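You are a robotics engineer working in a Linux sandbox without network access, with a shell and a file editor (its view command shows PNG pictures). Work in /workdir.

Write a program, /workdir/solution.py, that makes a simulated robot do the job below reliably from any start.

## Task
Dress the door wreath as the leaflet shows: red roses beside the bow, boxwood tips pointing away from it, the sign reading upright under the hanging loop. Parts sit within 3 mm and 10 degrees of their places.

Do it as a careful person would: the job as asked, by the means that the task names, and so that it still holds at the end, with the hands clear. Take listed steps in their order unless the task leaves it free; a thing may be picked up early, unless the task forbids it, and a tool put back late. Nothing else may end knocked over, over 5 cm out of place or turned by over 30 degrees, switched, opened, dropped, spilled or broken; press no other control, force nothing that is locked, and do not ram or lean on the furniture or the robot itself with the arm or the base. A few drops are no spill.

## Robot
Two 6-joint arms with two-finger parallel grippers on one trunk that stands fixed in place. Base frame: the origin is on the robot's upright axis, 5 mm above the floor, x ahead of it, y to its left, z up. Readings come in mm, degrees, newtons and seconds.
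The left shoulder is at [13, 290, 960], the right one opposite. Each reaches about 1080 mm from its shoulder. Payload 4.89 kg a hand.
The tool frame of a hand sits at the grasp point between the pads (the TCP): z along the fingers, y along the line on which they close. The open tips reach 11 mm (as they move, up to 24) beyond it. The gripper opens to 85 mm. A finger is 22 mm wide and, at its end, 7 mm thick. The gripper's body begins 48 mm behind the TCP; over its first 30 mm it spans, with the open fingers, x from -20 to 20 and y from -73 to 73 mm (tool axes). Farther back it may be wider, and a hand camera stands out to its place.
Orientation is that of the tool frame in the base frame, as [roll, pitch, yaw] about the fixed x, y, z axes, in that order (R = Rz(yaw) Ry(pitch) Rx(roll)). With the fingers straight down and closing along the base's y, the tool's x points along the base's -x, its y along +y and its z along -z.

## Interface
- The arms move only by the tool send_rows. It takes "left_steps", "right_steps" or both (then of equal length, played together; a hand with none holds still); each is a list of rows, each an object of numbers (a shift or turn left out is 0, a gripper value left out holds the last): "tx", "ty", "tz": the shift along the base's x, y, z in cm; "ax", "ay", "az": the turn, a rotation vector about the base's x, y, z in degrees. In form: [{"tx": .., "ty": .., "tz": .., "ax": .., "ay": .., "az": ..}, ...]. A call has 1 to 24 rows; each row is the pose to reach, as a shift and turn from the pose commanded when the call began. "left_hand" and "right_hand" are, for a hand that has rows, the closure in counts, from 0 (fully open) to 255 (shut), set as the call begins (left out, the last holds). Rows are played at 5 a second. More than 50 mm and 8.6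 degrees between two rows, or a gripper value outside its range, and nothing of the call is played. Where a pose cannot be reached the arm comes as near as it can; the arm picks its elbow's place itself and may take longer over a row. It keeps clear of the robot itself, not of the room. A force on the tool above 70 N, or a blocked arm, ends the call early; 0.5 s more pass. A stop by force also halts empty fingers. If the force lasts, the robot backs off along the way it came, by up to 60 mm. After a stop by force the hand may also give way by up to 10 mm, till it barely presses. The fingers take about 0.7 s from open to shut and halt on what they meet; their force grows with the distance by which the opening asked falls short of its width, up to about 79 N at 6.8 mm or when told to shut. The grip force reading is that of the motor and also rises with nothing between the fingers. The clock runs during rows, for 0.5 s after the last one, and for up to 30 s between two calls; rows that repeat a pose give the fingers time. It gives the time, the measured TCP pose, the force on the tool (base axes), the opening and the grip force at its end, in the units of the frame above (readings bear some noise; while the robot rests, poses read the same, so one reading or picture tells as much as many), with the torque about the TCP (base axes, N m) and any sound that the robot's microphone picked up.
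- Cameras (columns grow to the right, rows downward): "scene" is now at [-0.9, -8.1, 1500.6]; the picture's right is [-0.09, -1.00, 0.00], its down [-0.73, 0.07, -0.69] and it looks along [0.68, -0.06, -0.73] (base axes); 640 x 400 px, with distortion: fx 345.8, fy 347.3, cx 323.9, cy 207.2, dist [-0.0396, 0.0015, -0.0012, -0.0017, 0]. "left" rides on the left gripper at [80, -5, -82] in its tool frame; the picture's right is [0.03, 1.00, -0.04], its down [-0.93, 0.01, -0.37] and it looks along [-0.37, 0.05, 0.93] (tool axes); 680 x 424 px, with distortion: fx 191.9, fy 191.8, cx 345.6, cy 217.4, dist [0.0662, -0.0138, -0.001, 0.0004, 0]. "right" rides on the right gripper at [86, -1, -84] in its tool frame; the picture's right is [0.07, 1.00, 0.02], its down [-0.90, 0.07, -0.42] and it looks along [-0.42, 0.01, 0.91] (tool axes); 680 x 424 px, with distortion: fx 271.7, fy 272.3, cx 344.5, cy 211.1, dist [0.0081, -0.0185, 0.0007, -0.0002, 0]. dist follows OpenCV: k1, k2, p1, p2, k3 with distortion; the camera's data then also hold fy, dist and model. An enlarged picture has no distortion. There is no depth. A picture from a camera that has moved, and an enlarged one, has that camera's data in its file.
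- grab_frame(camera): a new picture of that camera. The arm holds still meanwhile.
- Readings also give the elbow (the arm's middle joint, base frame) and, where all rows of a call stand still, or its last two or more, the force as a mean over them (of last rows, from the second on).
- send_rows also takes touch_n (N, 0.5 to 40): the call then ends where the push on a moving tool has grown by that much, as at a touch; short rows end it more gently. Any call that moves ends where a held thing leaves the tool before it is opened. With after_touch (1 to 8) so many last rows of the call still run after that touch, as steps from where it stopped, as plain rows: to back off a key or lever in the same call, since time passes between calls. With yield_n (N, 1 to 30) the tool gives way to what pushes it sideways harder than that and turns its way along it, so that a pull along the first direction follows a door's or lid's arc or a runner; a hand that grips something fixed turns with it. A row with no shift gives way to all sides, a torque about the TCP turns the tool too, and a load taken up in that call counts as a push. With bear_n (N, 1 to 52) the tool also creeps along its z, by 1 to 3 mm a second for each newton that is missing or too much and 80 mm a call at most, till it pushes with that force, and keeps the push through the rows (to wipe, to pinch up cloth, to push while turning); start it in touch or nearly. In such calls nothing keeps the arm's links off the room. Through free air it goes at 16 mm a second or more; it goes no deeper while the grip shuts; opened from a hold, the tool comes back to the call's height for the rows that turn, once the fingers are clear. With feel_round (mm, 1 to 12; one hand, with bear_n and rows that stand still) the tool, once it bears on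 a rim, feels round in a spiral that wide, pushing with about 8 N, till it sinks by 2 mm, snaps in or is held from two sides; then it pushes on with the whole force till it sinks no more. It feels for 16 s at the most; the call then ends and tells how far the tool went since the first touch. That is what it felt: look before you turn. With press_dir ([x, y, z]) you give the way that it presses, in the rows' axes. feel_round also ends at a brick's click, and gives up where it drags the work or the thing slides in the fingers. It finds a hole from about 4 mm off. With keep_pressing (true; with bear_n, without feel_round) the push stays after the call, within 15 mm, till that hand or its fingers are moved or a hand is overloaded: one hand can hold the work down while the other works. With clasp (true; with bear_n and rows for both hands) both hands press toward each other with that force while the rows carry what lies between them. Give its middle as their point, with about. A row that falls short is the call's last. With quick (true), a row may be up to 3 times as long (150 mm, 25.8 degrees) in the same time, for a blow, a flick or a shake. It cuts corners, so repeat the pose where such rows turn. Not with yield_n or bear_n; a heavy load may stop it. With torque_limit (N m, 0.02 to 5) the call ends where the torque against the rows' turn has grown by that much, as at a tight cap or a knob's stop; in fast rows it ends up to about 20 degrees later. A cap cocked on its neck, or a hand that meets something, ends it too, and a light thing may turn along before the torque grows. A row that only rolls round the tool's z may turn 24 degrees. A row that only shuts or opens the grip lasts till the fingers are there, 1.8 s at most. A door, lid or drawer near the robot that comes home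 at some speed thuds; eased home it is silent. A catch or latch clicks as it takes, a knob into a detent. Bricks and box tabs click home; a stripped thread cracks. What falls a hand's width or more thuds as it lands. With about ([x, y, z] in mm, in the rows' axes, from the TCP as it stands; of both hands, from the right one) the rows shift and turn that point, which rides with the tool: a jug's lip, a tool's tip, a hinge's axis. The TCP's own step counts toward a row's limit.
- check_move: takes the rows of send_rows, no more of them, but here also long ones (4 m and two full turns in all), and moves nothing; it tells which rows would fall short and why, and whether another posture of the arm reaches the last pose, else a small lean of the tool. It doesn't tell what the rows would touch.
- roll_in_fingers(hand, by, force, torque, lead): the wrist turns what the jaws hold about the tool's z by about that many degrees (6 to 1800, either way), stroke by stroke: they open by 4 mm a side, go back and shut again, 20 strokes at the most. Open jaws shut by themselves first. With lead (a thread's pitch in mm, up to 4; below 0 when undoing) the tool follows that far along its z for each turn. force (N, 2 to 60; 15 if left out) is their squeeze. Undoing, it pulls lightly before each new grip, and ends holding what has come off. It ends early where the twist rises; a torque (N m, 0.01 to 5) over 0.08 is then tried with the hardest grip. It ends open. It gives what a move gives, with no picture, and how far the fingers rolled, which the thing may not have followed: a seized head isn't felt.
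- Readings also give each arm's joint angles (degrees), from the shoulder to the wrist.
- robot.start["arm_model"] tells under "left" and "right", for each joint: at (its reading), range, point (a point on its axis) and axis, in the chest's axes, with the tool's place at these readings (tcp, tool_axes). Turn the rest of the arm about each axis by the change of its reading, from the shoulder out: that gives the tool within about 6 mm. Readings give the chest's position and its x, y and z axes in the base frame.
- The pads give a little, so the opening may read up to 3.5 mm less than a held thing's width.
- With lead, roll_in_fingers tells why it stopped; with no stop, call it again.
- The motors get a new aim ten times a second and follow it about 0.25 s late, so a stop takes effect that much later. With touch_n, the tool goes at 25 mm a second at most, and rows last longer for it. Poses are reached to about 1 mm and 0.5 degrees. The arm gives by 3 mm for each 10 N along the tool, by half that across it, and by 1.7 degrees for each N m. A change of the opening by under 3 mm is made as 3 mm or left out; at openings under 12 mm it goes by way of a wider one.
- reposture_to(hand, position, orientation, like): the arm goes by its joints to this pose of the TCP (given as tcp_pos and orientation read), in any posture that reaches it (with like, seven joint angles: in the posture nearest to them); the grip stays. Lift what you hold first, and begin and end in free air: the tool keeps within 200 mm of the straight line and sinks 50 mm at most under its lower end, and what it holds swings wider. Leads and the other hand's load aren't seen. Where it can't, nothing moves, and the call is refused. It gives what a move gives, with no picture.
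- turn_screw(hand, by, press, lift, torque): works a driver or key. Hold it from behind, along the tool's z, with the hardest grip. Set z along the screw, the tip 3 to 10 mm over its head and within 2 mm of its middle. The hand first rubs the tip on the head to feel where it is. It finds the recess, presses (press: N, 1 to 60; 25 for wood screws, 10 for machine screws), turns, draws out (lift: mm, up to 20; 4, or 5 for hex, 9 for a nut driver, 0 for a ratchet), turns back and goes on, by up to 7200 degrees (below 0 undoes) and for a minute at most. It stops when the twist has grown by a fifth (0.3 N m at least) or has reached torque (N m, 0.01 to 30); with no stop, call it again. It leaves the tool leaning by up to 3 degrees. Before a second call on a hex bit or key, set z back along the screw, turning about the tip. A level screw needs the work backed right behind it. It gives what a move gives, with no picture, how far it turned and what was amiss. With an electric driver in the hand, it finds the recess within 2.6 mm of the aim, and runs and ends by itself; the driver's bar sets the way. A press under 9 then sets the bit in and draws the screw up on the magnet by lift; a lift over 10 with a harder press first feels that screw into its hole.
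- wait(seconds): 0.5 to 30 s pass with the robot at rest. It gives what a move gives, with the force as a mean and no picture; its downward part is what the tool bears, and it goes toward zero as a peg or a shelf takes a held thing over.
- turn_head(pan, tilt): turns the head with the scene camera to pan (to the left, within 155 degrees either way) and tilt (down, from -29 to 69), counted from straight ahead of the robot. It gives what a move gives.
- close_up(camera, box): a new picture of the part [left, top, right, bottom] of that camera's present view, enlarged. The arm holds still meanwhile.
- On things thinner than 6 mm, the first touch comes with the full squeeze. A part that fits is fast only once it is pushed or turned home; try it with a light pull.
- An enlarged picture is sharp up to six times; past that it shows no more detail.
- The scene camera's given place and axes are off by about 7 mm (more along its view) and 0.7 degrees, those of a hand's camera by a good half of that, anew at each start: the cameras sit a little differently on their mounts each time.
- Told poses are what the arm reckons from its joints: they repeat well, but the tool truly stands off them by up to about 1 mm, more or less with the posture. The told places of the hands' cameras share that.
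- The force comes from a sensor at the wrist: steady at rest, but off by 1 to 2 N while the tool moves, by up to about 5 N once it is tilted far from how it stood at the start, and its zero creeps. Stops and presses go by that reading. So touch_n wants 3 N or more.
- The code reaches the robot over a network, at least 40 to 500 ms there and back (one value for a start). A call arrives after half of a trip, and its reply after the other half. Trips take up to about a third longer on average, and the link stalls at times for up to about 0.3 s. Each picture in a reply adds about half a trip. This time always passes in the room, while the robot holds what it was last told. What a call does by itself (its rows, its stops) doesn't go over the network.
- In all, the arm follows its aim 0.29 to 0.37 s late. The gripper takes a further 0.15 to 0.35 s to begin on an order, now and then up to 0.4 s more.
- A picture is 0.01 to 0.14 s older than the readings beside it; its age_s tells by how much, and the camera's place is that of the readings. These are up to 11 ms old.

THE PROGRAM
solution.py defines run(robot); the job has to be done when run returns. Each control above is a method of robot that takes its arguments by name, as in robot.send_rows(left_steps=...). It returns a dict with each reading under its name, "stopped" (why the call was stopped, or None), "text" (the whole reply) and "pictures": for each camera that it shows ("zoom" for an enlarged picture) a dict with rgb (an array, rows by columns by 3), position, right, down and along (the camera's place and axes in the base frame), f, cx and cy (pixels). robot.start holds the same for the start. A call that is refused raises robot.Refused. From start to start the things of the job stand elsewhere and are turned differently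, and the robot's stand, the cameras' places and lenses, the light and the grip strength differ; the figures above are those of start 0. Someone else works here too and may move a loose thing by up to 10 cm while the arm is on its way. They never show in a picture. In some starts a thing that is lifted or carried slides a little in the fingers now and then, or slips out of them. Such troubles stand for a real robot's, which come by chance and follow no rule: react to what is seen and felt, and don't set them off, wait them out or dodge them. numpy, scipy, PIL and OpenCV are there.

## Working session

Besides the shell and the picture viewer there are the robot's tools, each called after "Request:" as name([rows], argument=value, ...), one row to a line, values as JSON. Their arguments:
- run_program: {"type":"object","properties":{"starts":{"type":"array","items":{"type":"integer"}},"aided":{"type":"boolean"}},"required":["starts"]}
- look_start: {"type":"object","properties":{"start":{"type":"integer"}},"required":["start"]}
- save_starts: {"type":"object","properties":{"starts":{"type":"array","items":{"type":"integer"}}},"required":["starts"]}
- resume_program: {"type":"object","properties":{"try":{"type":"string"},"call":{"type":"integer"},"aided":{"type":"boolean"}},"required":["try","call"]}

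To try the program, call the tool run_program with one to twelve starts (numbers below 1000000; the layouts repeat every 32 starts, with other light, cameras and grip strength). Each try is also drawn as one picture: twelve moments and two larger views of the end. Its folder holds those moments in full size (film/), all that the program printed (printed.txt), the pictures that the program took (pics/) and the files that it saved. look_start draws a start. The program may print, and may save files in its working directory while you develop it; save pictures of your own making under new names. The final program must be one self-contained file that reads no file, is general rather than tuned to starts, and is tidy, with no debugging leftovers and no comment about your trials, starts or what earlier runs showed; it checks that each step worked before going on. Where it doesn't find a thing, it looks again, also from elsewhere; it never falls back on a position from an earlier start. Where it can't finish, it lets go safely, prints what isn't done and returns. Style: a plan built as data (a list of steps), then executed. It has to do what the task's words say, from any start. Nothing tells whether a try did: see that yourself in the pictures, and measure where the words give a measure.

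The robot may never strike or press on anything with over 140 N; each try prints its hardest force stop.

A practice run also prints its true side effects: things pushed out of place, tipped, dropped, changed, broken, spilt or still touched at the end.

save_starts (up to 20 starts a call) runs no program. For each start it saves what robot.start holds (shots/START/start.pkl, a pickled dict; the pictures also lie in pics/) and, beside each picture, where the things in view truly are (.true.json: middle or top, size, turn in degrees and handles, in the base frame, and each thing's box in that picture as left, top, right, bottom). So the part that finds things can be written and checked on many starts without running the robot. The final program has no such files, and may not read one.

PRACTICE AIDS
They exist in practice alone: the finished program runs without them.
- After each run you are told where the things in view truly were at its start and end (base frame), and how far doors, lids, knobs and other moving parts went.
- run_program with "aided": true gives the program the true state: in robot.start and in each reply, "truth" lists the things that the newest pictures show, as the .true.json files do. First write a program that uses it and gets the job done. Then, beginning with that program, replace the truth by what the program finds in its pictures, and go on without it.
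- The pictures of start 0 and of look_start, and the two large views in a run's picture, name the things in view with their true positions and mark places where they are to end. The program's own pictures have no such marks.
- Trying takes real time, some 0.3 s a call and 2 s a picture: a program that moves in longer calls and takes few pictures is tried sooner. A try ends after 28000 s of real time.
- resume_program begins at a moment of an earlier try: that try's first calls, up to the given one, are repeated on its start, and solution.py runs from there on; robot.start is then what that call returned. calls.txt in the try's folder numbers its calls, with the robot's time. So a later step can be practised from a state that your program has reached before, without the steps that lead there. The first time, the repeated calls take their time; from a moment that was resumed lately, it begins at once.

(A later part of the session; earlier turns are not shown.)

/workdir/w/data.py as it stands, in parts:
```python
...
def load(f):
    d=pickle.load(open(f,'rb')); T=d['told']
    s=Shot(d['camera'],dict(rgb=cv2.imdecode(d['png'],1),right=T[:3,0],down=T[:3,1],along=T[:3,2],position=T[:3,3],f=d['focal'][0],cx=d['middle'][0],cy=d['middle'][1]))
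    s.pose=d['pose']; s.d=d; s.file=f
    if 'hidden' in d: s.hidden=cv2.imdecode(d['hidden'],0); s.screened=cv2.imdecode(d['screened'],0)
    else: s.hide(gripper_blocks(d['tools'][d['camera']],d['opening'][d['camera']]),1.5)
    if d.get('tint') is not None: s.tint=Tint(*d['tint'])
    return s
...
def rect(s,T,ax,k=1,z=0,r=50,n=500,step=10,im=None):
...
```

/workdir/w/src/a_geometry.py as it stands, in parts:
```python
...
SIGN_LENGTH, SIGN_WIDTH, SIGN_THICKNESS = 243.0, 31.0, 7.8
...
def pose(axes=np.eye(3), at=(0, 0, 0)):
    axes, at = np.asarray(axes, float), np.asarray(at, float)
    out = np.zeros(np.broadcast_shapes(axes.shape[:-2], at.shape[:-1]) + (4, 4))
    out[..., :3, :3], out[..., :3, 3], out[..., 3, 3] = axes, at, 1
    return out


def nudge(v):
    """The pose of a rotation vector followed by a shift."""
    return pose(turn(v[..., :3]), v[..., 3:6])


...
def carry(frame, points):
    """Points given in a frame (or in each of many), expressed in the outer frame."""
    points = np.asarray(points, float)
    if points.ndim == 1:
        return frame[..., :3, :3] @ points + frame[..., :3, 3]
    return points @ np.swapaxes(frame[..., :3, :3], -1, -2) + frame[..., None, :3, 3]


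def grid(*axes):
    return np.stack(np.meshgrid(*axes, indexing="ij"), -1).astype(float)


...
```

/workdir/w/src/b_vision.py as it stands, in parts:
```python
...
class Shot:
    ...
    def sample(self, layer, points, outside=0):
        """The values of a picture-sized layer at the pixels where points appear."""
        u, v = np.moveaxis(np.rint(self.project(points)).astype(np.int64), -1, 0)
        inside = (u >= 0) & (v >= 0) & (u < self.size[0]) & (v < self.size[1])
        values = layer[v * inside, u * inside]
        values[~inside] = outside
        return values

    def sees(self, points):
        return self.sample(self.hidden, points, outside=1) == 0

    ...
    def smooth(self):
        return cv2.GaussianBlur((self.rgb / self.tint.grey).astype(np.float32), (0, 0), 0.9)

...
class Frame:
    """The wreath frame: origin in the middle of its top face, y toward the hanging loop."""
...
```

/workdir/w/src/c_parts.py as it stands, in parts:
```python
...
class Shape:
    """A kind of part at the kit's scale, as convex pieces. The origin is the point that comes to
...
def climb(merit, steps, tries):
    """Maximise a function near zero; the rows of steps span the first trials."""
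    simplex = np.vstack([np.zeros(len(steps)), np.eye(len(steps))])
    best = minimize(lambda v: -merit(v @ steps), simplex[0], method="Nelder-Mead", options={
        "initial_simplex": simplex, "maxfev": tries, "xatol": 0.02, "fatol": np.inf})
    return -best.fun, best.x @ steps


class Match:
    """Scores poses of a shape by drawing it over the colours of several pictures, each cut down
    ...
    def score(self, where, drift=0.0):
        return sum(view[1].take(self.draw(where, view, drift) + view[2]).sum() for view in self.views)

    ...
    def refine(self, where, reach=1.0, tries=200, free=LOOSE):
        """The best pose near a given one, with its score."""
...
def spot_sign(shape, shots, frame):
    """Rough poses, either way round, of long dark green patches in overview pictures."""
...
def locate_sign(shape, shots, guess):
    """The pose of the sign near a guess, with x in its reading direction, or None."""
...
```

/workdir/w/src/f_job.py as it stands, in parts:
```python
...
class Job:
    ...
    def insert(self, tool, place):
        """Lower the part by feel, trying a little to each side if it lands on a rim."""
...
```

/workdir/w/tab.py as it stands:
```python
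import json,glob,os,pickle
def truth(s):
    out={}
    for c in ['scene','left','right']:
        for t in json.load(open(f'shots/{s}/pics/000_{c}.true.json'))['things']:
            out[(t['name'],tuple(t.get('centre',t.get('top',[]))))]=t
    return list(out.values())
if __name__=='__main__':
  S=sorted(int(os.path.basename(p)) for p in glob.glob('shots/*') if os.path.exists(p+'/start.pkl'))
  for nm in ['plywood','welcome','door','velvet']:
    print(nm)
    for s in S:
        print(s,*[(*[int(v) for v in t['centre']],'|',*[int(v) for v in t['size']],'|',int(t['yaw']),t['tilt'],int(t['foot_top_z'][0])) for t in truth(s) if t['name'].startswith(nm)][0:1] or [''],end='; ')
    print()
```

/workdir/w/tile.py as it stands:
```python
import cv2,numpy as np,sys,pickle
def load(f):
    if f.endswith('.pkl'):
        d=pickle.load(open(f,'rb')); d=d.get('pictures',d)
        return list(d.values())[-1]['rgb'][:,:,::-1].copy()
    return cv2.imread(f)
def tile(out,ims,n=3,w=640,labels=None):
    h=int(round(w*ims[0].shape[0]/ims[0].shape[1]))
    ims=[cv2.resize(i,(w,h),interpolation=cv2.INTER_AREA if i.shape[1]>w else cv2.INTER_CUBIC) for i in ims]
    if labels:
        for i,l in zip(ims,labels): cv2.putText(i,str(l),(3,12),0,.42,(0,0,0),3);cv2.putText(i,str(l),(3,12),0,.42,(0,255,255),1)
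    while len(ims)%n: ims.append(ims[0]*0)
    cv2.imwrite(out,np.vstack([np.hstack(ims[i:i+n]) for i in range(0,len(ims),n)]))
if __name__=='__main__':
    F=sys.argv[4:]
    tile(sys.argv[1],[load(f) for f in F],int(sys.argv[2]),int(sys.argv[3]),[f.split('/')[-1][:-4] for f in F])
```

Request:
run_program(starts=[3,8,9,2,14,25], aided=true)

```text
start 3: the program ran to its end; ended at 125 s after 59 calls; force stops 0; side effects: wreath sign is still touched; picture: runs/013_start3/film.png
truly, at the start (base frame, mm): plywood wreath frame middle [659.0, -242.0, 759.0], turned -72.0 degrees; boxwood pick middle [690.0, -518.0, 761.0], turned -124.0 degrees; boxwood pick middle [409.0, -168.0, 768.0], turned -100.0 degrees; boxwood pick middle [801.0, -419.0, 771.0], turned 47.0 degrees; boxwood pick middle [512.0, -80.0, 771.0], turned 46.0 degrees; red felt rose middle [975.0, -495.0, 760.0], turned 151.0 degrees; red felt rose middle [687.0, 8.0, 760.0], turned -140.0 degrees; cream felt rose middle [926.0, -364.0, 771.0], turned 0.0 degrees; cream felt rose middle [536.0, -6.0, 767.0], turned 14.0 degrees; berry pick middle [845.0, -371.0, 770.0], turned -43.0 degrees; berry pick middle [833.0, -642.0, 762.0], turned 113.0 degrees; velvet bow pick middle [836.0, -528.0, 771.0], turned 47.0 degrees; welcome sign middle [456.0, 6.0, 765.0], turned -146.0 degrees; left pick board middle [487.0, -38.0, 755.0], turned -44.0 degrees; right pick board middle [844.0, -441.0, 755.0], turned -43.0 degrees; door wreath leaflet middle [912.0, -48.0, 874.0], turned -50.0 degrees
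truly, at the end (base frame, mm): plywood wreath frame middle [659.0, -241.0, 759.0], turned -72.0 degrees; boxwood pick middle [690.0, -518.0, 761.0], turned -124.0 degrees; boxwood pick middle [409.0, -168.0, 768.0], turned -100.0 degrees; boxwood pick middle [801.0, -419.0, 771.0], turned 47.0 degrees; boxwood pick middle [512.0, -80.0, 771.0], turned 46.0 degrees; red felt rose middle [975.0, -495.0, 760.0], turned 151.0 degrees; red felt rose middle [687.0, 8.0, 760.0], turned -140.0 degrees; cream felt rose middle [926.0, -364.0, 771.0], turned 0.0 degrees; cream felt rose middle [536.0, -6.0, 767.0], turned 14.0 degrees; berry pick middle [845.0, -371.0, 770.0], turned -43.0 degrees; berry pick middle [833.0, -642.0, 762.0], turned 113.0 degrees; velvet bow pick middle [836.0, -528.0, 771.0], turned 47.0 degrees; welcome sign middle [651.0, -244.0, 765.0], turned -72.0 degrees; left pick board middle [487.0, -38.0, 755.0], turned -44.0 degrees; right pick board middle [844.0, -441.0, 755.0], turned -43.0 degrees; door wreath leaflet middle [912.0, -48.0, 874.0], turned -50.0 degrees
.py", line 2166, in run
    try: _run(Spy(robot))
         ~~~~^^^^^^^^^^^^
  File "solution.py", line 2103, in run
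    getattr(job, step["do"])(step)
    ~~~~~~~~~~~~~~~~~~~~~~~~^^^^^^
  File "solution.py", line 2050, in fit_parts
    self.fit_part(shape, seats, share=0.75 if tries < 4 else 1.0)
    ~~~~~~~~~~~~~^^^^^^^^^^^^^^^^^^^^^^^^^^^^^^^^^^^^^^^^^^^^^^^^
  File "solution.py", line 2034, in fit_part
    seat = self.seat_part(seats) if self.grasp.direct else None
           ~~~~~~~~~~~~~~^^^^^^^
  File "solution.py", line 1993, in seat_part
    self.release(Planner.RELEASE)
    ~~~~~~~~~~~~^^^^^^^^^^^^^^^^^
  File "solution.py", line 1954, in release
    self.arms.set_opening(hand, max(width, self.arms.opening(hand)) + by, rows=6)
    ~~~~~~~~~~~~~~~~~~~~~^^^^^^^^^^^^^^^^^^^^^^^^^^^^^^^^^^^^^^^^^^^^^^^^^^^^^^^^
TypeError: Arms.set_opening() got an unexpected keyword argument 'rows'

seated 0 real 102 cpu 6 pics 23

start 8: the program ran to its end; ended at 108 s after 57 calls; force stops 0; side effects: wreath sign is still touched; picture: runs/013_start8/film.png
truly, at the start (base frame, mm): plywood wreath frame middle [694.0, -186.0, 749.0], turned -33.0 degrees; boxwood pick middle [719.0, -416.0, 762.0], turned 30.0 degrees; boxwood pick middle [434.0, -153.0, 751.0], turned -153.0 degrees; boxwood pick middle [792.0, -374.0, 762.0], turned 30.0 degrees; boxwood pick middle [554.0, -41.0, 762.0], turned 36.0 degrees; red felt rose middle [860.0, -532.0, 750.0], turned -109.0 degrees; red felt rose middle [671.0, 66.0, 760.0], turned 173.0 degrees; cream felt rose middle [902.0, -312.0, 759.0], turned 21.0 degrees; cream felt rose middle [609.0, -1.0, 759.0], turned 178.0 degrees; berry pick middle [808.0, -433.0, 759.0], turned 81.0 degrees; berry pick middle [915.0, -494.0, 752.0], turned 51.0 degrees; velvet bow pick middle [978.0, -433.0, 762.0], turned -56.0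 degrees; welcome sign middle [507.0, 55.0, 756.0], turned -155.0 degrees; left pick board middle [536.0, 7.0, 744.0], turned -54.0 degrees; right pick board middle [828.0, -410.0, 744.0], turned -60.0 degrees
truly, at the end (base frame, mm): plywood wreath frame middle [693.0, -185.0, 749.0], turned -33.0 degrees; boxwood pick middle [719.0, -416.0, 762.0], turned 30.0 degrees; boxwood pick middle [434.0, -153.0, 751.0], turned -153.0 degrees; boxwood pick middle [792.0, -374.0, 762.0], turned 30.0 degrees; boxwood pick middle [554.0, -41.0, 762.0], turned 36.0 degrees; red felt rose middle [860.0, -532.0, 750.0], turned -109.0 degrees; red felt rose middle [671.0, 66.0, 760.0], turned 173.0 degrees; cream felt rose middle [902.0, -312.0, 759.0], turned 21.0 degrees; cream felt rose middle [609.0, -1.0, 759.0], turned 178.0 degrees; berry pick middle [808.0, -433.0, 759.0], turned 81.0 degrees; berry pick middle [915.0, -494.0, 752.0], turned 51.0 degrees; velvet bow pick middle [978.0, -433.0, 762.0], turned -56.0 degrees; welcome sign middle [688.0, -192.0, 756.0], turned -33.0 degrees; left pick board middle [536.0, 7.0, 744.0], turned -54.0 degrees; right pick board middle [828.0, -410.0, 744.0], turned -60.0 degrees; door wreath leaflet middle [943.0, -35.0, 858.0], turned -48.0 degrees
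.py", line 2166, in run
    try: _run(Spy(robot))
         ~~~~^^^^^^^^^^^^
  File "solution.py", line 2103, in run
    getattr(job, step["do"])(step)
    ~~~~~~~~~~~~~~~~~~~~~~~~^^^^^^
  File "solution.py", line 2050, in fit_parts
    self.fit_part(shape, seats, share=0.75 if tries < 4 else 1.0)
    ~~~~~~~~~~~~~^^^^^^^^^^^^^^^^^^^^^^^^^^^^^^^^^^^^^^^^^^^^^^^^
  File "solution.py", line 2034, in fit_part
    seat = self.seat_part(seats) if self.grasp.direct else None
           ~~~~~~~~~~~~~~^^^^^^^
  File "solution.py", line 1993, in seat_part
    self.release(Planner.RELEASE)
    ~~~~~~~~~~~~^^^^^^^^^^^^^^^^^
  File "solution.py", line 1954, in release
    self.arms.set_opening(hand, max(width, self.arms.opening(hand)) + by, rows=6)
    ~~~~~~~~~~~~~~~~~~~~~^^^^^^^^^^^^^^^^^^^^^^^^^^^^^^^^^^^^^^^^^^^^^^^^^^^^^^^^
TypeError: Arms.set_opening() got an unexpected keyword argument 'rows'

seated 0 real 90 cpu 6 pics 23

start 9: the program ran to its end; ended at 117 s after 56 calls; force stops 0; side effects: wreath sign is still touched; picture: runs/013_start9/film.png
truly, at the start (base frame, mm): plywood wreath frame middle [753.0, -22.0, 748.0], turned -29.0 degrees; boxwood pick middle [777.0, -350.0, 752.0], turned -8.0 degrees; boxwood pick middle [487.0, 42.0, 762.0], turned 17.0 degrees; boxwood pick middle [858.0, -200.0, 761.0], turned 26.0 degrees; boxwood pick middle [591.0, 111.0, 761.0], turned 33.0 degrees; red felt rose middle [1027.0, -319.0, 750.0], turned -80.0 degrees; red felt rose middle [736.0, 176.0, 760.0], turned 57.0 degrees; cream felt rose middle [970.0, -144.0, 759.0], turned -9.0 degrees; cream felt rose middle [648.0, 147.0, 759.0], turned -23.0 degrees; berry pick middle [918.0, -170.0, 760.0], turned -134.0 degrees; berry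 pick middle [991.0, -266.0, 758.0], turned -63.0 degrees; velvet bow pick middle [902.0, -379.0, 752.0], turned -162.0 degrees; welcome sign middle [537.0, 206.0, 755.0], turned -151.0 degrees; right pick board middle [892.0, -238.0, 744.0], turned -64.0 degrees; left pick board middle [576.0, 159.0, 744.0], turned -57.0 degrees
truly, at the end (base frame, mm): plywood wreath frame middle [754.0, -23.0, 748.0], turned -29.0 degrees; boxwood pick middle [777.0, -350.0, 752.0], turned -8.0 degrees; boxwood pick middle [487.0, 42.0, 762.0], turned 17.0 degrees; boxwood pick middle [858.0, -200.0, 761.0], turned 26.0 degrees; boxwood pick middle [591.0, 111.0, 761.0], turned 33.0 degrees; red felt rose middle [1027.0, -319.0, 750.0], turned -80.0 degrees; red felt rose middle [736.0, 176.0, 760.0], turned 57.0 degrees; cream felt rose middle [970.0, -144.0, 759.0], turned -9.0 degrees; cream felt rose middle [648.0, 147.0, 759.0], turned -23.0 degrees; berry pick middle [918.0, -170.0, 760.0], turned -134.0 degrees; berry pick middle [991.0, -266.0, 758.0], turned -63.0 degrees; velvet bow pick middle [902.0, -379.0, 752.0], turned -162.0 degrees; welcome sign middle [750.0, -31.0, 757.0], turned -29.0 degrees; left pick board middle [576.0, 159.0, 744.0], turned -57.0 degrees; right pick board middle [892.0, -238.0, 744.0], turned -64.0 degrees; door wreath leaflet middle [970.0, 138.0, 866.0], turned -51.0 degrees
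.py", line 2166, in run
    try: _run(Spy(robot))
         ~~~~^^^^^^^^^^^^
  File "solution.py", line 2103, in run
    getattr(job, step["do"])(step)
    ~~~~~~~~~~~~~~~~~~~~~~~~^^^^^^
  File "solution.py", line 2050, in fit_parts
    self.fit_part(shape, seats, share=0.75 if tries < 4 else 1.0)
    ~~~~~~~~~~~~~^^^^^^^^^^^^^^^^^^^^^^^^^^^^^^^^^^^^^^^^^^^^^^^^
  File "solution.py", line 2034, in fit_part
    seat = self.seat_part(seats) if self.grasp.direct else None
           ~~~~~~~~~~~~~~^^^^^^^
  File "solution.py", line 1993, in seat_part
    self.release(Planner.RELEASE)
    ~~~~~~~~~~~~^^^^^^^^^^^^^^^^^
  File "solution.py", line 1954, in release
    self.arms.set_opening(hand, max(width, self.arms.opening(hand)) + by, rows=6)
    ~~~~~~~~~~~~~~~~~~~~~^^^^^^^^^^^^^^^^^^^^^^^^^^^^^^^^^^^^^^^^^^^^^^^^^^^^^^^^
TypeError: Arms.set_opening() got an unexpected keyword argument 'rows'

seated 0 real 99 cpu 6 pics 23

start 2: the program ran to its end; ended at 159 s after 74 calls; force stops 0; side effects: wreath sign is still touched; picture: runs/013_start2/film.png
truly, at the start (base frame, mm): plywood wreath frame middle [686.0, -167.0, 756.0], turned -52.0 degrees; boxwood pick middle [695.0, -451.0, 759.0], turned -77.0 degrees; boxwood pick middle [449.0, -106.0, 769.0], turned 39.0 degrees; boxwood pick middle [822.0, -351.0, 769.0], turned 42.0 degrees; boxwood pick middle [516.0, -52.0, 769.0], turned 39.0 degrees; red felt rose middle [957.0, -392.0, 761.0], turned 79.0 degrees; red felt rose middle [629.0, 132.0, 758.0], turned -135.0 degrees; cream felt rose middle [855.0, -201.0, 758.0], turned -71.0 degrees; cream felt rose middle [571.0, -8.0, 767.0], turned -166.0 degrees; berry pick middle [768.0, -478.0, 766.0], turned -174.0 degrees;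 berry pick middle [1055.0, -384.0, 759.0], turned -22.0 degrees; velvet bow pick middle [933.0, -524.0, 760.0], turned -174.0 degrees; welcome sign middle [471.0, 43.0, 763.0], turned -142.0 degrees; left pick board middle [495.0, -3.0, 751.0], turned -51.0 degrees; door wreath leaflet middle [941.0, -10.0, 870.0], turned -45.0 degrees
truly, at the end (base frame, mm): plywood wreath frame middle [686.0, -167.0, 756.0], turned -52.0 degrees; boxwood pick middle [695.0, -451.0, 759.0], turned -77.0 degrees; boxwood pick middle [449.0, -106.0, 769.0], turned 39.0 degrees; boxwood pick middle [822.0, -351.0, 769.0], turned 42.0 degrees; boxwood pick middle [516.0, -52.0, 769.0], turned 39.0 degrees; red felt rose middle [957.0, -392.0, 761.0], turned 79.0 degrees; red felt rose middle [629.0, 132.0, 758.0], turned -135.0 degrees; cream felt rose middle [855.0, -201.0, 758.0], turned -71.0 degrees; cream felt rose middle [571.0, -8.0, 767.0], turned -166.0 degrees; berry pick middle [768.0, -478.0, 766.0], turned -174.0 degrees; berry pick middle [1055.0, -384.0, 759.0], turned -22.0 degrees; velvet bow pick middle [933.0, -524.0, 760.0], turned -174.0 degrees; welcome sign middle [680.0, -173.0, 763.0], turned -52.0 degrees; left pick board middle [495.0, -3.0, 751.0], turned -51.0 degrees; right pick board middle [866.0, -379.0, 751.0], turned -48.0 degrees; door wreath leaflet middle [941.0, -10.0, 870.0], turned -45.0 degrees
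.py", line 2166, in run
    try: _run(Spy(robot))
         ~~~~^^^^^^^^^^^^
  File "solution.py", line 2103, in run
    getattr(job, step["do"])(step)
    ~~~~~~~~~~~~~~~~~~~~~~~~^^^^^^
  File "solution.py", line 2050, in fit_parts
    self.fit_part(shape, seats, share=0.75 if tries < 4 else 1.0)
    ~~~~~~~~~~~~~^^^^^^^^^^^^^^^^^^^^^^^^^^^^^^^^^^^^^^^^^^^^^^^^
  File "solution.py", line 2034, in fit_part
    seat = self.seat_part(seats) if self.grasp.direct else None
           ~~~~~~~~~~~~~~^^^^^^^
  File "solution.py", line 1993, in seat_part
    self.release(Planner.RELEASE)
    ~~~~~~~~~~~~^^^^^^^^^^^^^^^^^
  File "solution.py", line 1954, in release
    self.arms.set_opening(hand, max(width, self.arms.opening(hand)) + by, rows=6)
    ~~~~~~~~~~~~~~~~~~~~~^^^^^^^^^^^^^^^^^^^^^^^^^^^^^^^^^^^^^^^^^^^^^^^^^^^^^^^^
TypeError: Arms.set_opening() got an unexpected keyword argument 'rows'

seated 0 real 130 cpu 9 pics 27

start 14: the program ran to its end; ended at 108 s after 58 calls; force stops 0; side effects: wreath sign is still touched; picture: runs/013_start14/film.png
truly, at the start (base frame, mm): plywood wreath frame middle [652.0, -65.0, 759.0], turned -49.0 degrees; boxwood pick middle [696.0, -385.0, 761.0], turned -11.0 degrees; boxwood pick middle [418.0, -28.0, 772.0], turned 46.0 degrees; boxwood pick middle [729.0, -231.0, 765.0], turned -112.0 degrees; boxwood pick middle [473.0, 30.0, 772.0], turned 46.0 degrees; red felt rose middle [963.0, -336.0, 761.0], turned -75.0 degrees; red felt rose middle [557.0, 118.0, 769.0], turned -100.0 degrees; cream felt rose middle [821.0, -133.0, 770.0], turned 57.0 degrees; cream felt rose middle [518.0, 77.0, 769.0], turned -146.0 degrees; berry pick middle [859.0, -205.0, 769.0], turned -69.0 degrees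; berry pick middle [902.0, -434.0, 762.0], turned -173.0 degrees; velvet bow pick middle [853.0, -392.0, 768.0], turned -29.0 degrees; welcome sign middle [409.0, 113.0, 766.0], turned -113.0 degrees; left pick board middle [448.0, 72.0, 755.0], turned -44.0 degrees; door wreath leaflet middle [867.0, 117.0, 874.0], turned -46.0 degrees
truly, at the end (base frame, mm): plywood wreath frame middle [651.0, -63.0, 759.0], turned -48.0 degrees; boxwood pick middle [696.0, -385.0, 761.0], turned -11.0 degrees; boxwood pick middle [418.0, -28.0, 772.0], turned 46.0 degrees; boxwood pick middle [729.0, -231.0, 765.0], turned -112.0 degrees; boxwood pick middle [473.0, 30.0, 772.0], turned 46.0 degrees; red felt rose middle [963.0, -336.0, 761.0], turned -75.0 degrees; red felt rose middle [557.0, 118.0, 769.0], turned -100.0 degrees; cream felt rose middle [821.0, -133.0, 770.0], turned 57.0 degrees; cream felt rose middle [518.0, 77.0, 769.0], turned -146.0 degrees; berry pick middle [859.0, -205.0, 769.0], turned -69.0 degrees; berry pick middle [902.0, -434.0, 762.0], turned -173.0 degrees; velvet bow pick middle [853.0, -392.0, 768.0], turned -29.0 degrees; welcome sign middle [644.0, -69.0, 766.0], turned -48.0 degrees; left pick board middle [448.0, 72.0, 755.0], turned -44.0 degrees; right pick board middle [839.0, -266.0, 755.0], turned -32.0 degrees; door wreath leaflet middle [867.0, 117.0, 874.0], turned -46.0 degrees
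.py", line 2166, in run
    try: _run(Spy(robot))
         ~~~~^^^^^^^^^^^^
  File "solution.py", line 2103, in run
    getattr(job, step["do"])(step)
    ~~~~~~~~~~~~~~~~~~~~~~~~^^^^^^
  File "solution.py", line 2050, in fit_parts
    self.fit_part(shape, seats, share=0.75 if tries < 4 else 1.0)
    ~~~~~~~~~~~~~^^^^^^^^^^^^^^^^^^^^^^^^^^^^^^^^^^^^^^^^^^^^^^^^
  File "solution.py", line 2034, in fit_part
    seat = self.seat_part(seats) if self.grasp.direct else None
           ~~~~~~~~~~~~~~^^^^^^^
  File "solution.py", line 1993, in seat_part
    self.release(Planner.RELEASE)
    ~~~~~~~~~~~~^^^^^^^^^^^^^^^^^
  File "solution.py", line 1954, in release
    self.arms.set_opening(hand, max(width, self.arms.opening(hand)) + by, rows=6)
    ~~~~~~~~~~~~~~~~~~~~~^^^^^^^^^^^^^^^^^^^^^^^^^^^^^^^^^^^^^^^^^^^^^^^^^^^^^^^^
TypeError: Arms.set_opening() got an unexpected keyword argument 'rows'

seated 0 real 95 cpu 6 pics 23

start 25: the program ran to its end; ended at 118 s after 66 calls; force stops 0; side effects: wreath sign is still touched; picture: runs/013_start25/film.png
truly, at the start (base frame, mm): plywood wreath frame middle [665.0, -128.0, 760.0], turned -51.0 degrees; boxwood pick middle [669.0, -406.0, 769.0], turned -103.0 degrees; boxwood pick middle [373.0, -52.0, 763.0], turned -180.0 degrees; boxwood pick middle [761.0, -302.0, 774.0], turned 33.0 degrees; boxwood pick middle [514.0, 40.0, 774.0], turned 42.0 degrees; red felt rose middle [963.0, -369.0, 762.0], turned 4.0 degrees; red felt rose middle [589.0, 167.0, 769.0], turned 27.0 degrees; cream felt rose middle [840.0, -203.0, 767.0], turned -66.0 degrees; cream felt rose middle [571.0, 81.0, 771.0], turned -15.0 degrees; berry pick middle [864.0, -260.0, 768.0], turned -120.0 degrees; berry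 pick middle [866.0, -406.0, 774.0], turned 38.0 degrees; velvet bow pick middle [790.0, -507.0, 764.0], turned 12.0 degrees; welcome sign middle [459.0, 132.0, 768.0], turned -143.0 degrees; left pick board middle [495.0, 90.0, 756.0], turned -54.0 degrees; right pick board middle [804.0, -334.0, 756.0], turned -51.0 degrees; door wreath leaflet middle [876.0, 61.0, 867.0], turned -49.0 degrees
truly, at the end (base frame, mm): plywood wreath frame middle [664.0, -126.0, 760.0], turned -51.0 degrees; boxwood pick middle [669.0, -406.0, 769.0], turned -103.0 degrees; boxwood pick middle [373.0, -52.0, 763.0], turned -180.0 degrees; boxwood pick middle [761.0, -302.0, 774.0], turned 33.0 degrees; boxwood pick middle [514.0, 40.0, 774.0], turned 42.0 degrees; red felt rose middle [963.0, -369.0, 762.0], turned 4.0 degrees; red felt rose middle [589.0, 167.0, 769.0], turned 27.0 degrees; cream felt rose middle [840.0, -203.0, 767.0], turned -66.0 degrees; cream felt rose middle [571.0, 81.0, 771.0], turned -15.0 degrees; berry pick middle [864.0, -260.0, 768.0], turned -120.0 degrees; berry pick middle [866.0, -406.0, 774.0], turned 38.0 degrees; velvet bow pick middle [790.0, -507.0, 764.0], turned 12.0 degrees; welcome sign middle [657.0, -131.0, 769.0], turned -51.0 degrees; right pick board middle [804.0, -334.0, 756.0], turned -51.0 degrees; left pick board middle [495.0, 90.0, 756.0], turned -54.0 degrees; door wreath leaflet middle [876.0, 61.0, 867.0], turned -49.0 degrees
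.py", line 2166, in run
    try: _run(Spy(robot))
         ~~~~^^^^^^^^^^^^
  File "solution.py", line 2103, in run
    getattr(job, step["do"])(step)
    ~~~~~~~~~~~~~~~~~~~~~~~~^^^^^^
  File "solution.py", line 2050, in fit_parts
    self.fit_part(shape, seats, share=0.75 if tries < 4 else 1.0)
    ~~~~~~~~~~~~~^^^^^^^^^^^^^^^^^^^^^^^^^^^^^^^^^^^^^^^^^^^^^^^^
  File "solution.py", line 2034, in fit_part
    seat = self.seat_part(seats) if self.grasp.direct else None
           ~~~~~~~~~~~~~~^^^^^^^
  File "solution.py", line 1993, in seat_part
    self.release(Planner.RELEASE)
    ~~~~~~~~~~~~^^^^^^^^^^^^^^^^^
  File "solution.py", line 1954, in release
    self.arms.set_opening(hand, max(width, self.arms.opening(hand)) + by, rows=6)
    ~~~~~~~~~~~~~~~~~~~~~^^^^^^^^^^^^^^^^^^^^^^^^^^^^^^^^^^^^^^^^^^^^^^^^^^^^^^^^
TypeError: Arms.set_opening() got an unexpected keyword argument 'rows'

seated 0 real 108 cpu 6 pics 23
```

```bash
cd /workdir; cat > w/lint.py <<'E'
import ast,sys,builtins,collections
src=open(sys.argv[1]).read(); T=ast.parse(src); D=collections.defaultdict(list); final='development only' not in src
for c in ast.walk(T):
    for n in getattr(c,'body',[]) if isinstance(getattr(c,'body',None),list) else []:
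        if isinstance(n,ast.FunctionDef):
            m=isinstance(c,ast.ClassDef) and not any(getattr(d,'id','')=='staticmethod' for d in n.decorator_list)
            D[(c.name,False) if n.name=='__init__' else (n.name,isinstance(c,ast.ClassDef))].append((n,m))
for c in ast.walk(T):
    if isinstance(c,ast.Call):
        k=(c.func.id,False) if isinstance(c.func,ast.Name) else (getattr(c.func,'attr',None),True)
        if k in D and not any(isinstance(a,ast.Starred) for a in c.args) and getattr(getattr(c.func,'value',0),'id','') not in('np','cv2'):
            def ok(n,m):
                A=[a.arg for a in n.args.args][m:]; K=[w.arg for w in c.keywords]
                return (len(c.args)<=len(A) or n.args.vararg) and (n.args.kwarg or all(w is None or w in A[len(c.args):] for w in K)) and (None in K or all(a in K for a in A[len(c.args):len(A)-len(n.args.defaults)]))
            if not any(ok(*d) for d in D[k]): print('BAD CALL',c.lineno,k[0])
import symtable
top=symtable.symtable(src,'s','exec'); G={s.get_name() for s in top.get_symbols() if s.is_assigned() or s.is_imported() or s.is_namespace()}|set(dir(builtins))
def walk(t):
    for s in t.get_symbols():
        if s.is_global() and s.is_referenced() and s.get_name() not in G: print('UNDEFINED',s.get_name(),t.get_name())
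    for c in t.get_children(): walk(c)
walk(top)
stores={n.attr for n in ast.walk(T) if isinstance(n,ast.Attribute) and isinstance(n.ctx,ast.Store)}|{k for k,_ in D}|{n.id for n in ast.walk(T) if isinstance(n,ast.Name) and isinstance(n.ctx,ast.Store)}
for n in ast.walk(T):
    if isinstance(n,ast.Attribute) and (getattr(n.value,'id',None) or getattr(n.value,'attr','')) in('self','arms','grasp','shot','match','frame','kind','job','room','planner','relief') and n.attr not in stores: print('NO ATTR',n.lineno,n.attr)
used={n.id for n in ast.walk(T) if isinstance(n,ast.Name) and isinstance(n.ctx,ast.Load)}|{n.attr for n in ast.walk(T) if isinstance(n,ast.Attribute) and isinstance(n.ctx,ast.Load)}|{n.value for n in ast.walk(T) if isinstance(n,ast.Constant) and isinstance(n.value,str)}
if final:
    print('unused',sorted((G-set(dir(builtins))|{k for k,_ in D})-used-{'run'}))
    for f in ast.walk(T):
        if isinstance(f,ast.FunctionDef):
            N=[n for n in ast.walk(f) if isinstance(n,ast.Name)]; u={n.id for n in N if isinstance(n.ctx,ast.Store)}-{n.id for n in N if isinstance(n.ctx,ast.Load)}-{'_'}
            if u: print('unused local',f.name,u)
    print('long lines',[i+1 for i,l in enumerate(src.split('\n')) if len(l)>100])
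E
cat > w/build.sh <<'E'
#!/bin/bash
# with a dev file: development build; without: final build (dev-only lines stripped)
cd /workdir
if [ -n "$1" ]; then cat w/src/*.py w/devbase.py "$@" > solution.py; else cat w/src/*.py | grep -vE '^\s*(log|check_found|check_held|check_aim)\(|^\s*info = ' > solution.py; fi
python3 -m py_compile solution.py && python3 w/lint.py solution.py && wc -l solution.py
E
w/build.sh w/dev_full.py
for r in 3 8 9 2 14 25; do grep -hE "sign in hand|true held|true found|seating|grip" runs/013_start$r/log.txt | cut -d' ' -f3- | tr -s ' ' | tr '\n' '|'; tail -1 runs/013_start$r/log.txt; done; head -8 runs/013_start2/log.txt
```

```text
BAD CALL 623 turned
BAD CALL 1954 set_opening
BAD CALL 642 turned
BAD CALL 1987 refind_frame
2170 solution.py
 true found [0.0 0.6 -0.2] tilt 0.0 0 0.0|grip 29.6 29.9 17.8 [-0.8 -0.2 0.2]|sign in hand [1.0 -0.5 -0.9] [0.0 -1.0 -0.3] [98 0.0]| true held [-0.2 0.3 -1.1] tilt 0.6 0 0.2|seating sign 0.1 1.0|124/102 s23 feel [-0.3 -0.4 0.1] [-0.5 0.6 -0.3] None
 true found [0.5 -1.0 -1.5] tilt 0.0 0 0.0|grip 31.1 31.7 18.8 [0.1 -0.9 0.2]|sign in hand [1.1 -0.4 -0.2] [-0.0 0.1 0.2] [99 0.0]| true held [-1.1 -1.0 -1.2] tilt 0.4 0 0.1|seating sign 0.0 0.1|107/90 s23 feel [-0.1 0.2 0.5] [0.1 -0.3 0.3] None
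 true found [1.1 -0.2 -0.6] tilt 0.0 0 -0.2|grip 30.8 31.2 25.7 [-0.3 -1.1 0.7]|sign in hand [-1.0 0.1 -1.8] [-0.0 -0.9 0.2] [99 0.0]| true held [1.8 0.8 -2.8] tilt 0.8 0 -0.6|seating sign 0.3 0.9|116/99 s23 feel [-0.1 0.1 -0.1] [0.2 -1.3 0.0] None
 true found [1.0 1.4 -1.2] tilt 0.0 0 0.3|grip 32.0 32.3 21.3 [0.0 0.6 0.8]| true found [0.5 1.1 -1.6] tilt 0.0 0 -0.7|grip 32.0 32.3 20.7 [-0.5 0.8 0.3]|sign in hand [0.4 -0.1 -0.1] [0.0 -0.2 -0.0] [99 0.0]| true held [-0.1 0.0 -0.9] tilt 0.1 0 0.2|seating sign 0.2 0.2|158/130 s27 feel [0.2 -0.5 -0.1] [0.1 0.2 -0.3] None
 true found [0.1 -0.7 -0.6] tilt 0.0 0 0.3|grip 29.8 29.9 18.6 [0.3 0.2 -0.1]|sign in hand [0.9 0.1 0.0] [0.0 -0.9 -0.1] [99 1.8]| true held [0.4 -1.4 -0.8] tilt 0.7 0 0.6|seating sign 0.0 0.9|108/95 s23 feel [-0.4 -0.0 0.2] [0.2 0.0 0.2] None
 true found [-0.2 -0.5 -1.5] tilt 0.0 0 -0.6|grip 32.6 32.8 18.3 [0.2 0.1 1.0]|sign in hand [4.3 -0.1 -2.3] [0.0 -0.9 0.1] [99 0.0]| true held [-3.3 -2.8 -2.2] tilt 0.9 0 -0.5|seating sign 0.0 0.9|117/108 s23 feel [0.1 0.2 0.4] [-0.1 0.3 -0.4] None
53/42 s13 calib 1.4 [674 -177 758] 103 740 -52
74/59 s17 guess sign [472 44.1 763]
86/68 s20 sign [472 44.4 758] 38.3 0.0 [98 99 97] [0.0 0.0 0.0] -54
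86/68 s20   true found [1.0 1.4 -1.2] tilt 0.0 0 0.3
86/70 s20 grasp left 0.2 [0.0 5.7 0.0 0.0 2.0] tilt 0.0 hold 0.0 32.0 45.0 True
94/76 s21 hover [-1.0 -0.9 0.0] [98 0.0]
100/79 s21 feel [0.2 0.6 0.2] [-0.3 0.7 0.6] None
104/84 s21 grip 32.0 32.3 21.3 [0.0 0.6 0.8]
```

```bash
cd /workdir; export OMP_NUM_THREADS=1; cat > /tmp/t.py <<'E'
import sys; sys.path.insert(0,'w')
import data; from data import *
ims=[]
for r in sorted(glob.glob('runs/013_*')):
    s=[x for x in map(load,sorted(glob.glob(r+'/s0*.pkl'))[-3:]) if x.d['tag']=='own_view'][0]; k=s.d['frame'][1]; H=s.d['grasp']['held']
    sh=Shape('sign',k); m=Match(sh,[s],carry(H,sh.corners),20,density=3); c0=sh.corners.copy()
    def f(v):
        sh.corners=c0*(1+v[6]/243,1+v[7]/31,1); return m.score(H@nudge(v))
    v=np.zeros(8)
    for rr in (1,-.5,.2): v=v+climb(lambda u:f(v+u),rr*np.eye(8)[[2,3,4,6,7]],400)[1]
    print(r,v, s.d['opening'][s.camera]/k)
    ims.append(rect(s,H@pose(at=(k*100*np.sign(H[0,0]),0,0)),(0,1),k,7.8,30,200))
cv2.imwrite('w/a.png',np.hstack(ims))
E
python3 /tmp/t.py
```

```text
runs/013_start14 [ 0.   0.  -0.   2.9 -0.   0.   0.9 -0.2] 31.09733573595879
runs/013_start2 [ 0.   0.   0.  -0.5 -0.1  0.   1.5 -0.1] 31.326133790547473
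runs/013_start25 [ 0.   0.  -0.   1.9 -0.3  0.   1.7 -1. ] 31.1984898805321
runs/013_start3 [ 0.   0.   0.1 -0.4 -0.3  0.   0.8 -0.7] 31.29729941247151
runs/013_start8 [ 0.   0.  -0.1  1.1 -0.4  0.   0.3  0.1] 31.558241371204534
runs/013_start9 [ 0.   0.  -0.2 -0.9  0.1  0.   1.4 -0.7] 31.443989466590914
```

View /workdir/w/a.png

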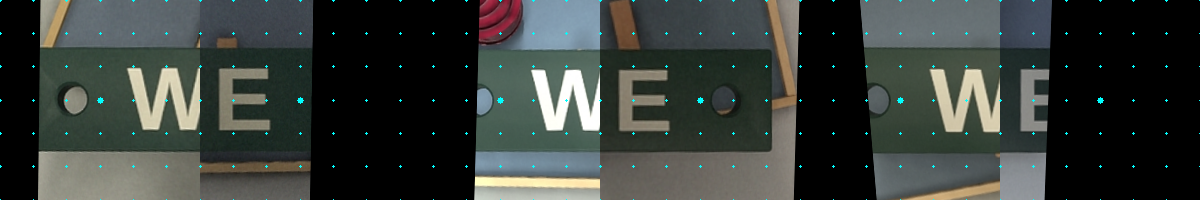

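```bash
cd /workdir; export OMP_NUM_THREADS=1; sed -n 9,14p runs/013_start2/log.txt; cat > /tmp/t.py <<'E'
import sys; sys.path.insert(0,'w')
import data; from data import *
data.log=lambda *a:None
P=[];al=np.arange(-100,100.01,.1)
for r in sorted(glob.glob('runs/013_*')+glob.glob('runs/011_*')):
    S=[load(r+'/s%03d.pkl'%i) for i in (17,18,19)]; k=S[0].d['frame'][1]; sh=Shape('sign',k)
    g=spot_sign(sh,S,Frame(*S[0].d['frame']))[0]; W=locate_sign(sh,S,g)
    for s in S:
        m=Match(sh,[s],carry(W,sh.corners),10,density=3); V=m.refine(W,.2,free=Match.FLAT)[1]
        pts=carry(V,k*grid(al,np.arange(-9,10),[SIGN_THICKNESS])[:,:,0])
        if s.sees(pts).all() and s.sees(carry(V,sh.corners)).all():
            p=s.sample(s.smooth[...,0],pts).max(1); P.append((p-np.percentile(p,10))/(np.percentile(p,80)-np.percentile(p,10)))
for p in P[::4]+[np.mean(P,0)]: print(al[np.flatnonzero(np.diff(p>.5))])
E
python3 /tmp/t.py
```

```text
104/86 s21 stopped  the held thing left the tool;
107/87 s21 SETBACK the sign did not come along
107/87 s21 guess sign [472 44.4 762]
117/96 s24 sign [469 48.1 757] -142 0.0 [98 95 98] [0.0 0.0 0.1] 47.4
117/96 s24   true found [0.5 1.1 -1.6] tilt 0.0 0 -0.7
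117/98 s24 grasp right 0.2 [0.0 5.2 0.0 0.2 2.0] tilt 0.0 hold 0.0 32.0 45.0 True
[-90.3 -65.9 -56.9 -41.1 -32.  -18.   -9.5   8.4  17.   36.5  45.5  65.2  75.   90.6]
[-90.9 -65.7 -57.  -41.2 -32.2 -17.5  -9.1   8.8  17.3  36.7  45.9  66.2  75.7  91.8]
[-90.6 -65.8 -57.2 -41.7 -32.2 -17.8  -9.5   8.3  17.1  36.5  45.7  65.5  75.3  91.2]
[-91.7 -66.1 -58.6 -42.2 -33.2 -18.3 -10.3   7.6  16.4  35.9  45.4  64.9  75.2  90.4]
[-91.1 -66.  -57.3 -41.8 -32.4 -17.4  -9.7   8.   17.4  36.6  45.3  65.8  74.7  91.2]
[-90.5 -66.1 -57.3 -41.6 -32.2 -17.7  -9.4   7.8  16.6  36.1  45.3  64.9  75.2  90.7]
[-91.3 -66.1 -57.6 -41.6 -32.5 -18.   -9.8   7.9  16.8  36.2  45.4  65.3  75.   90.7]
```

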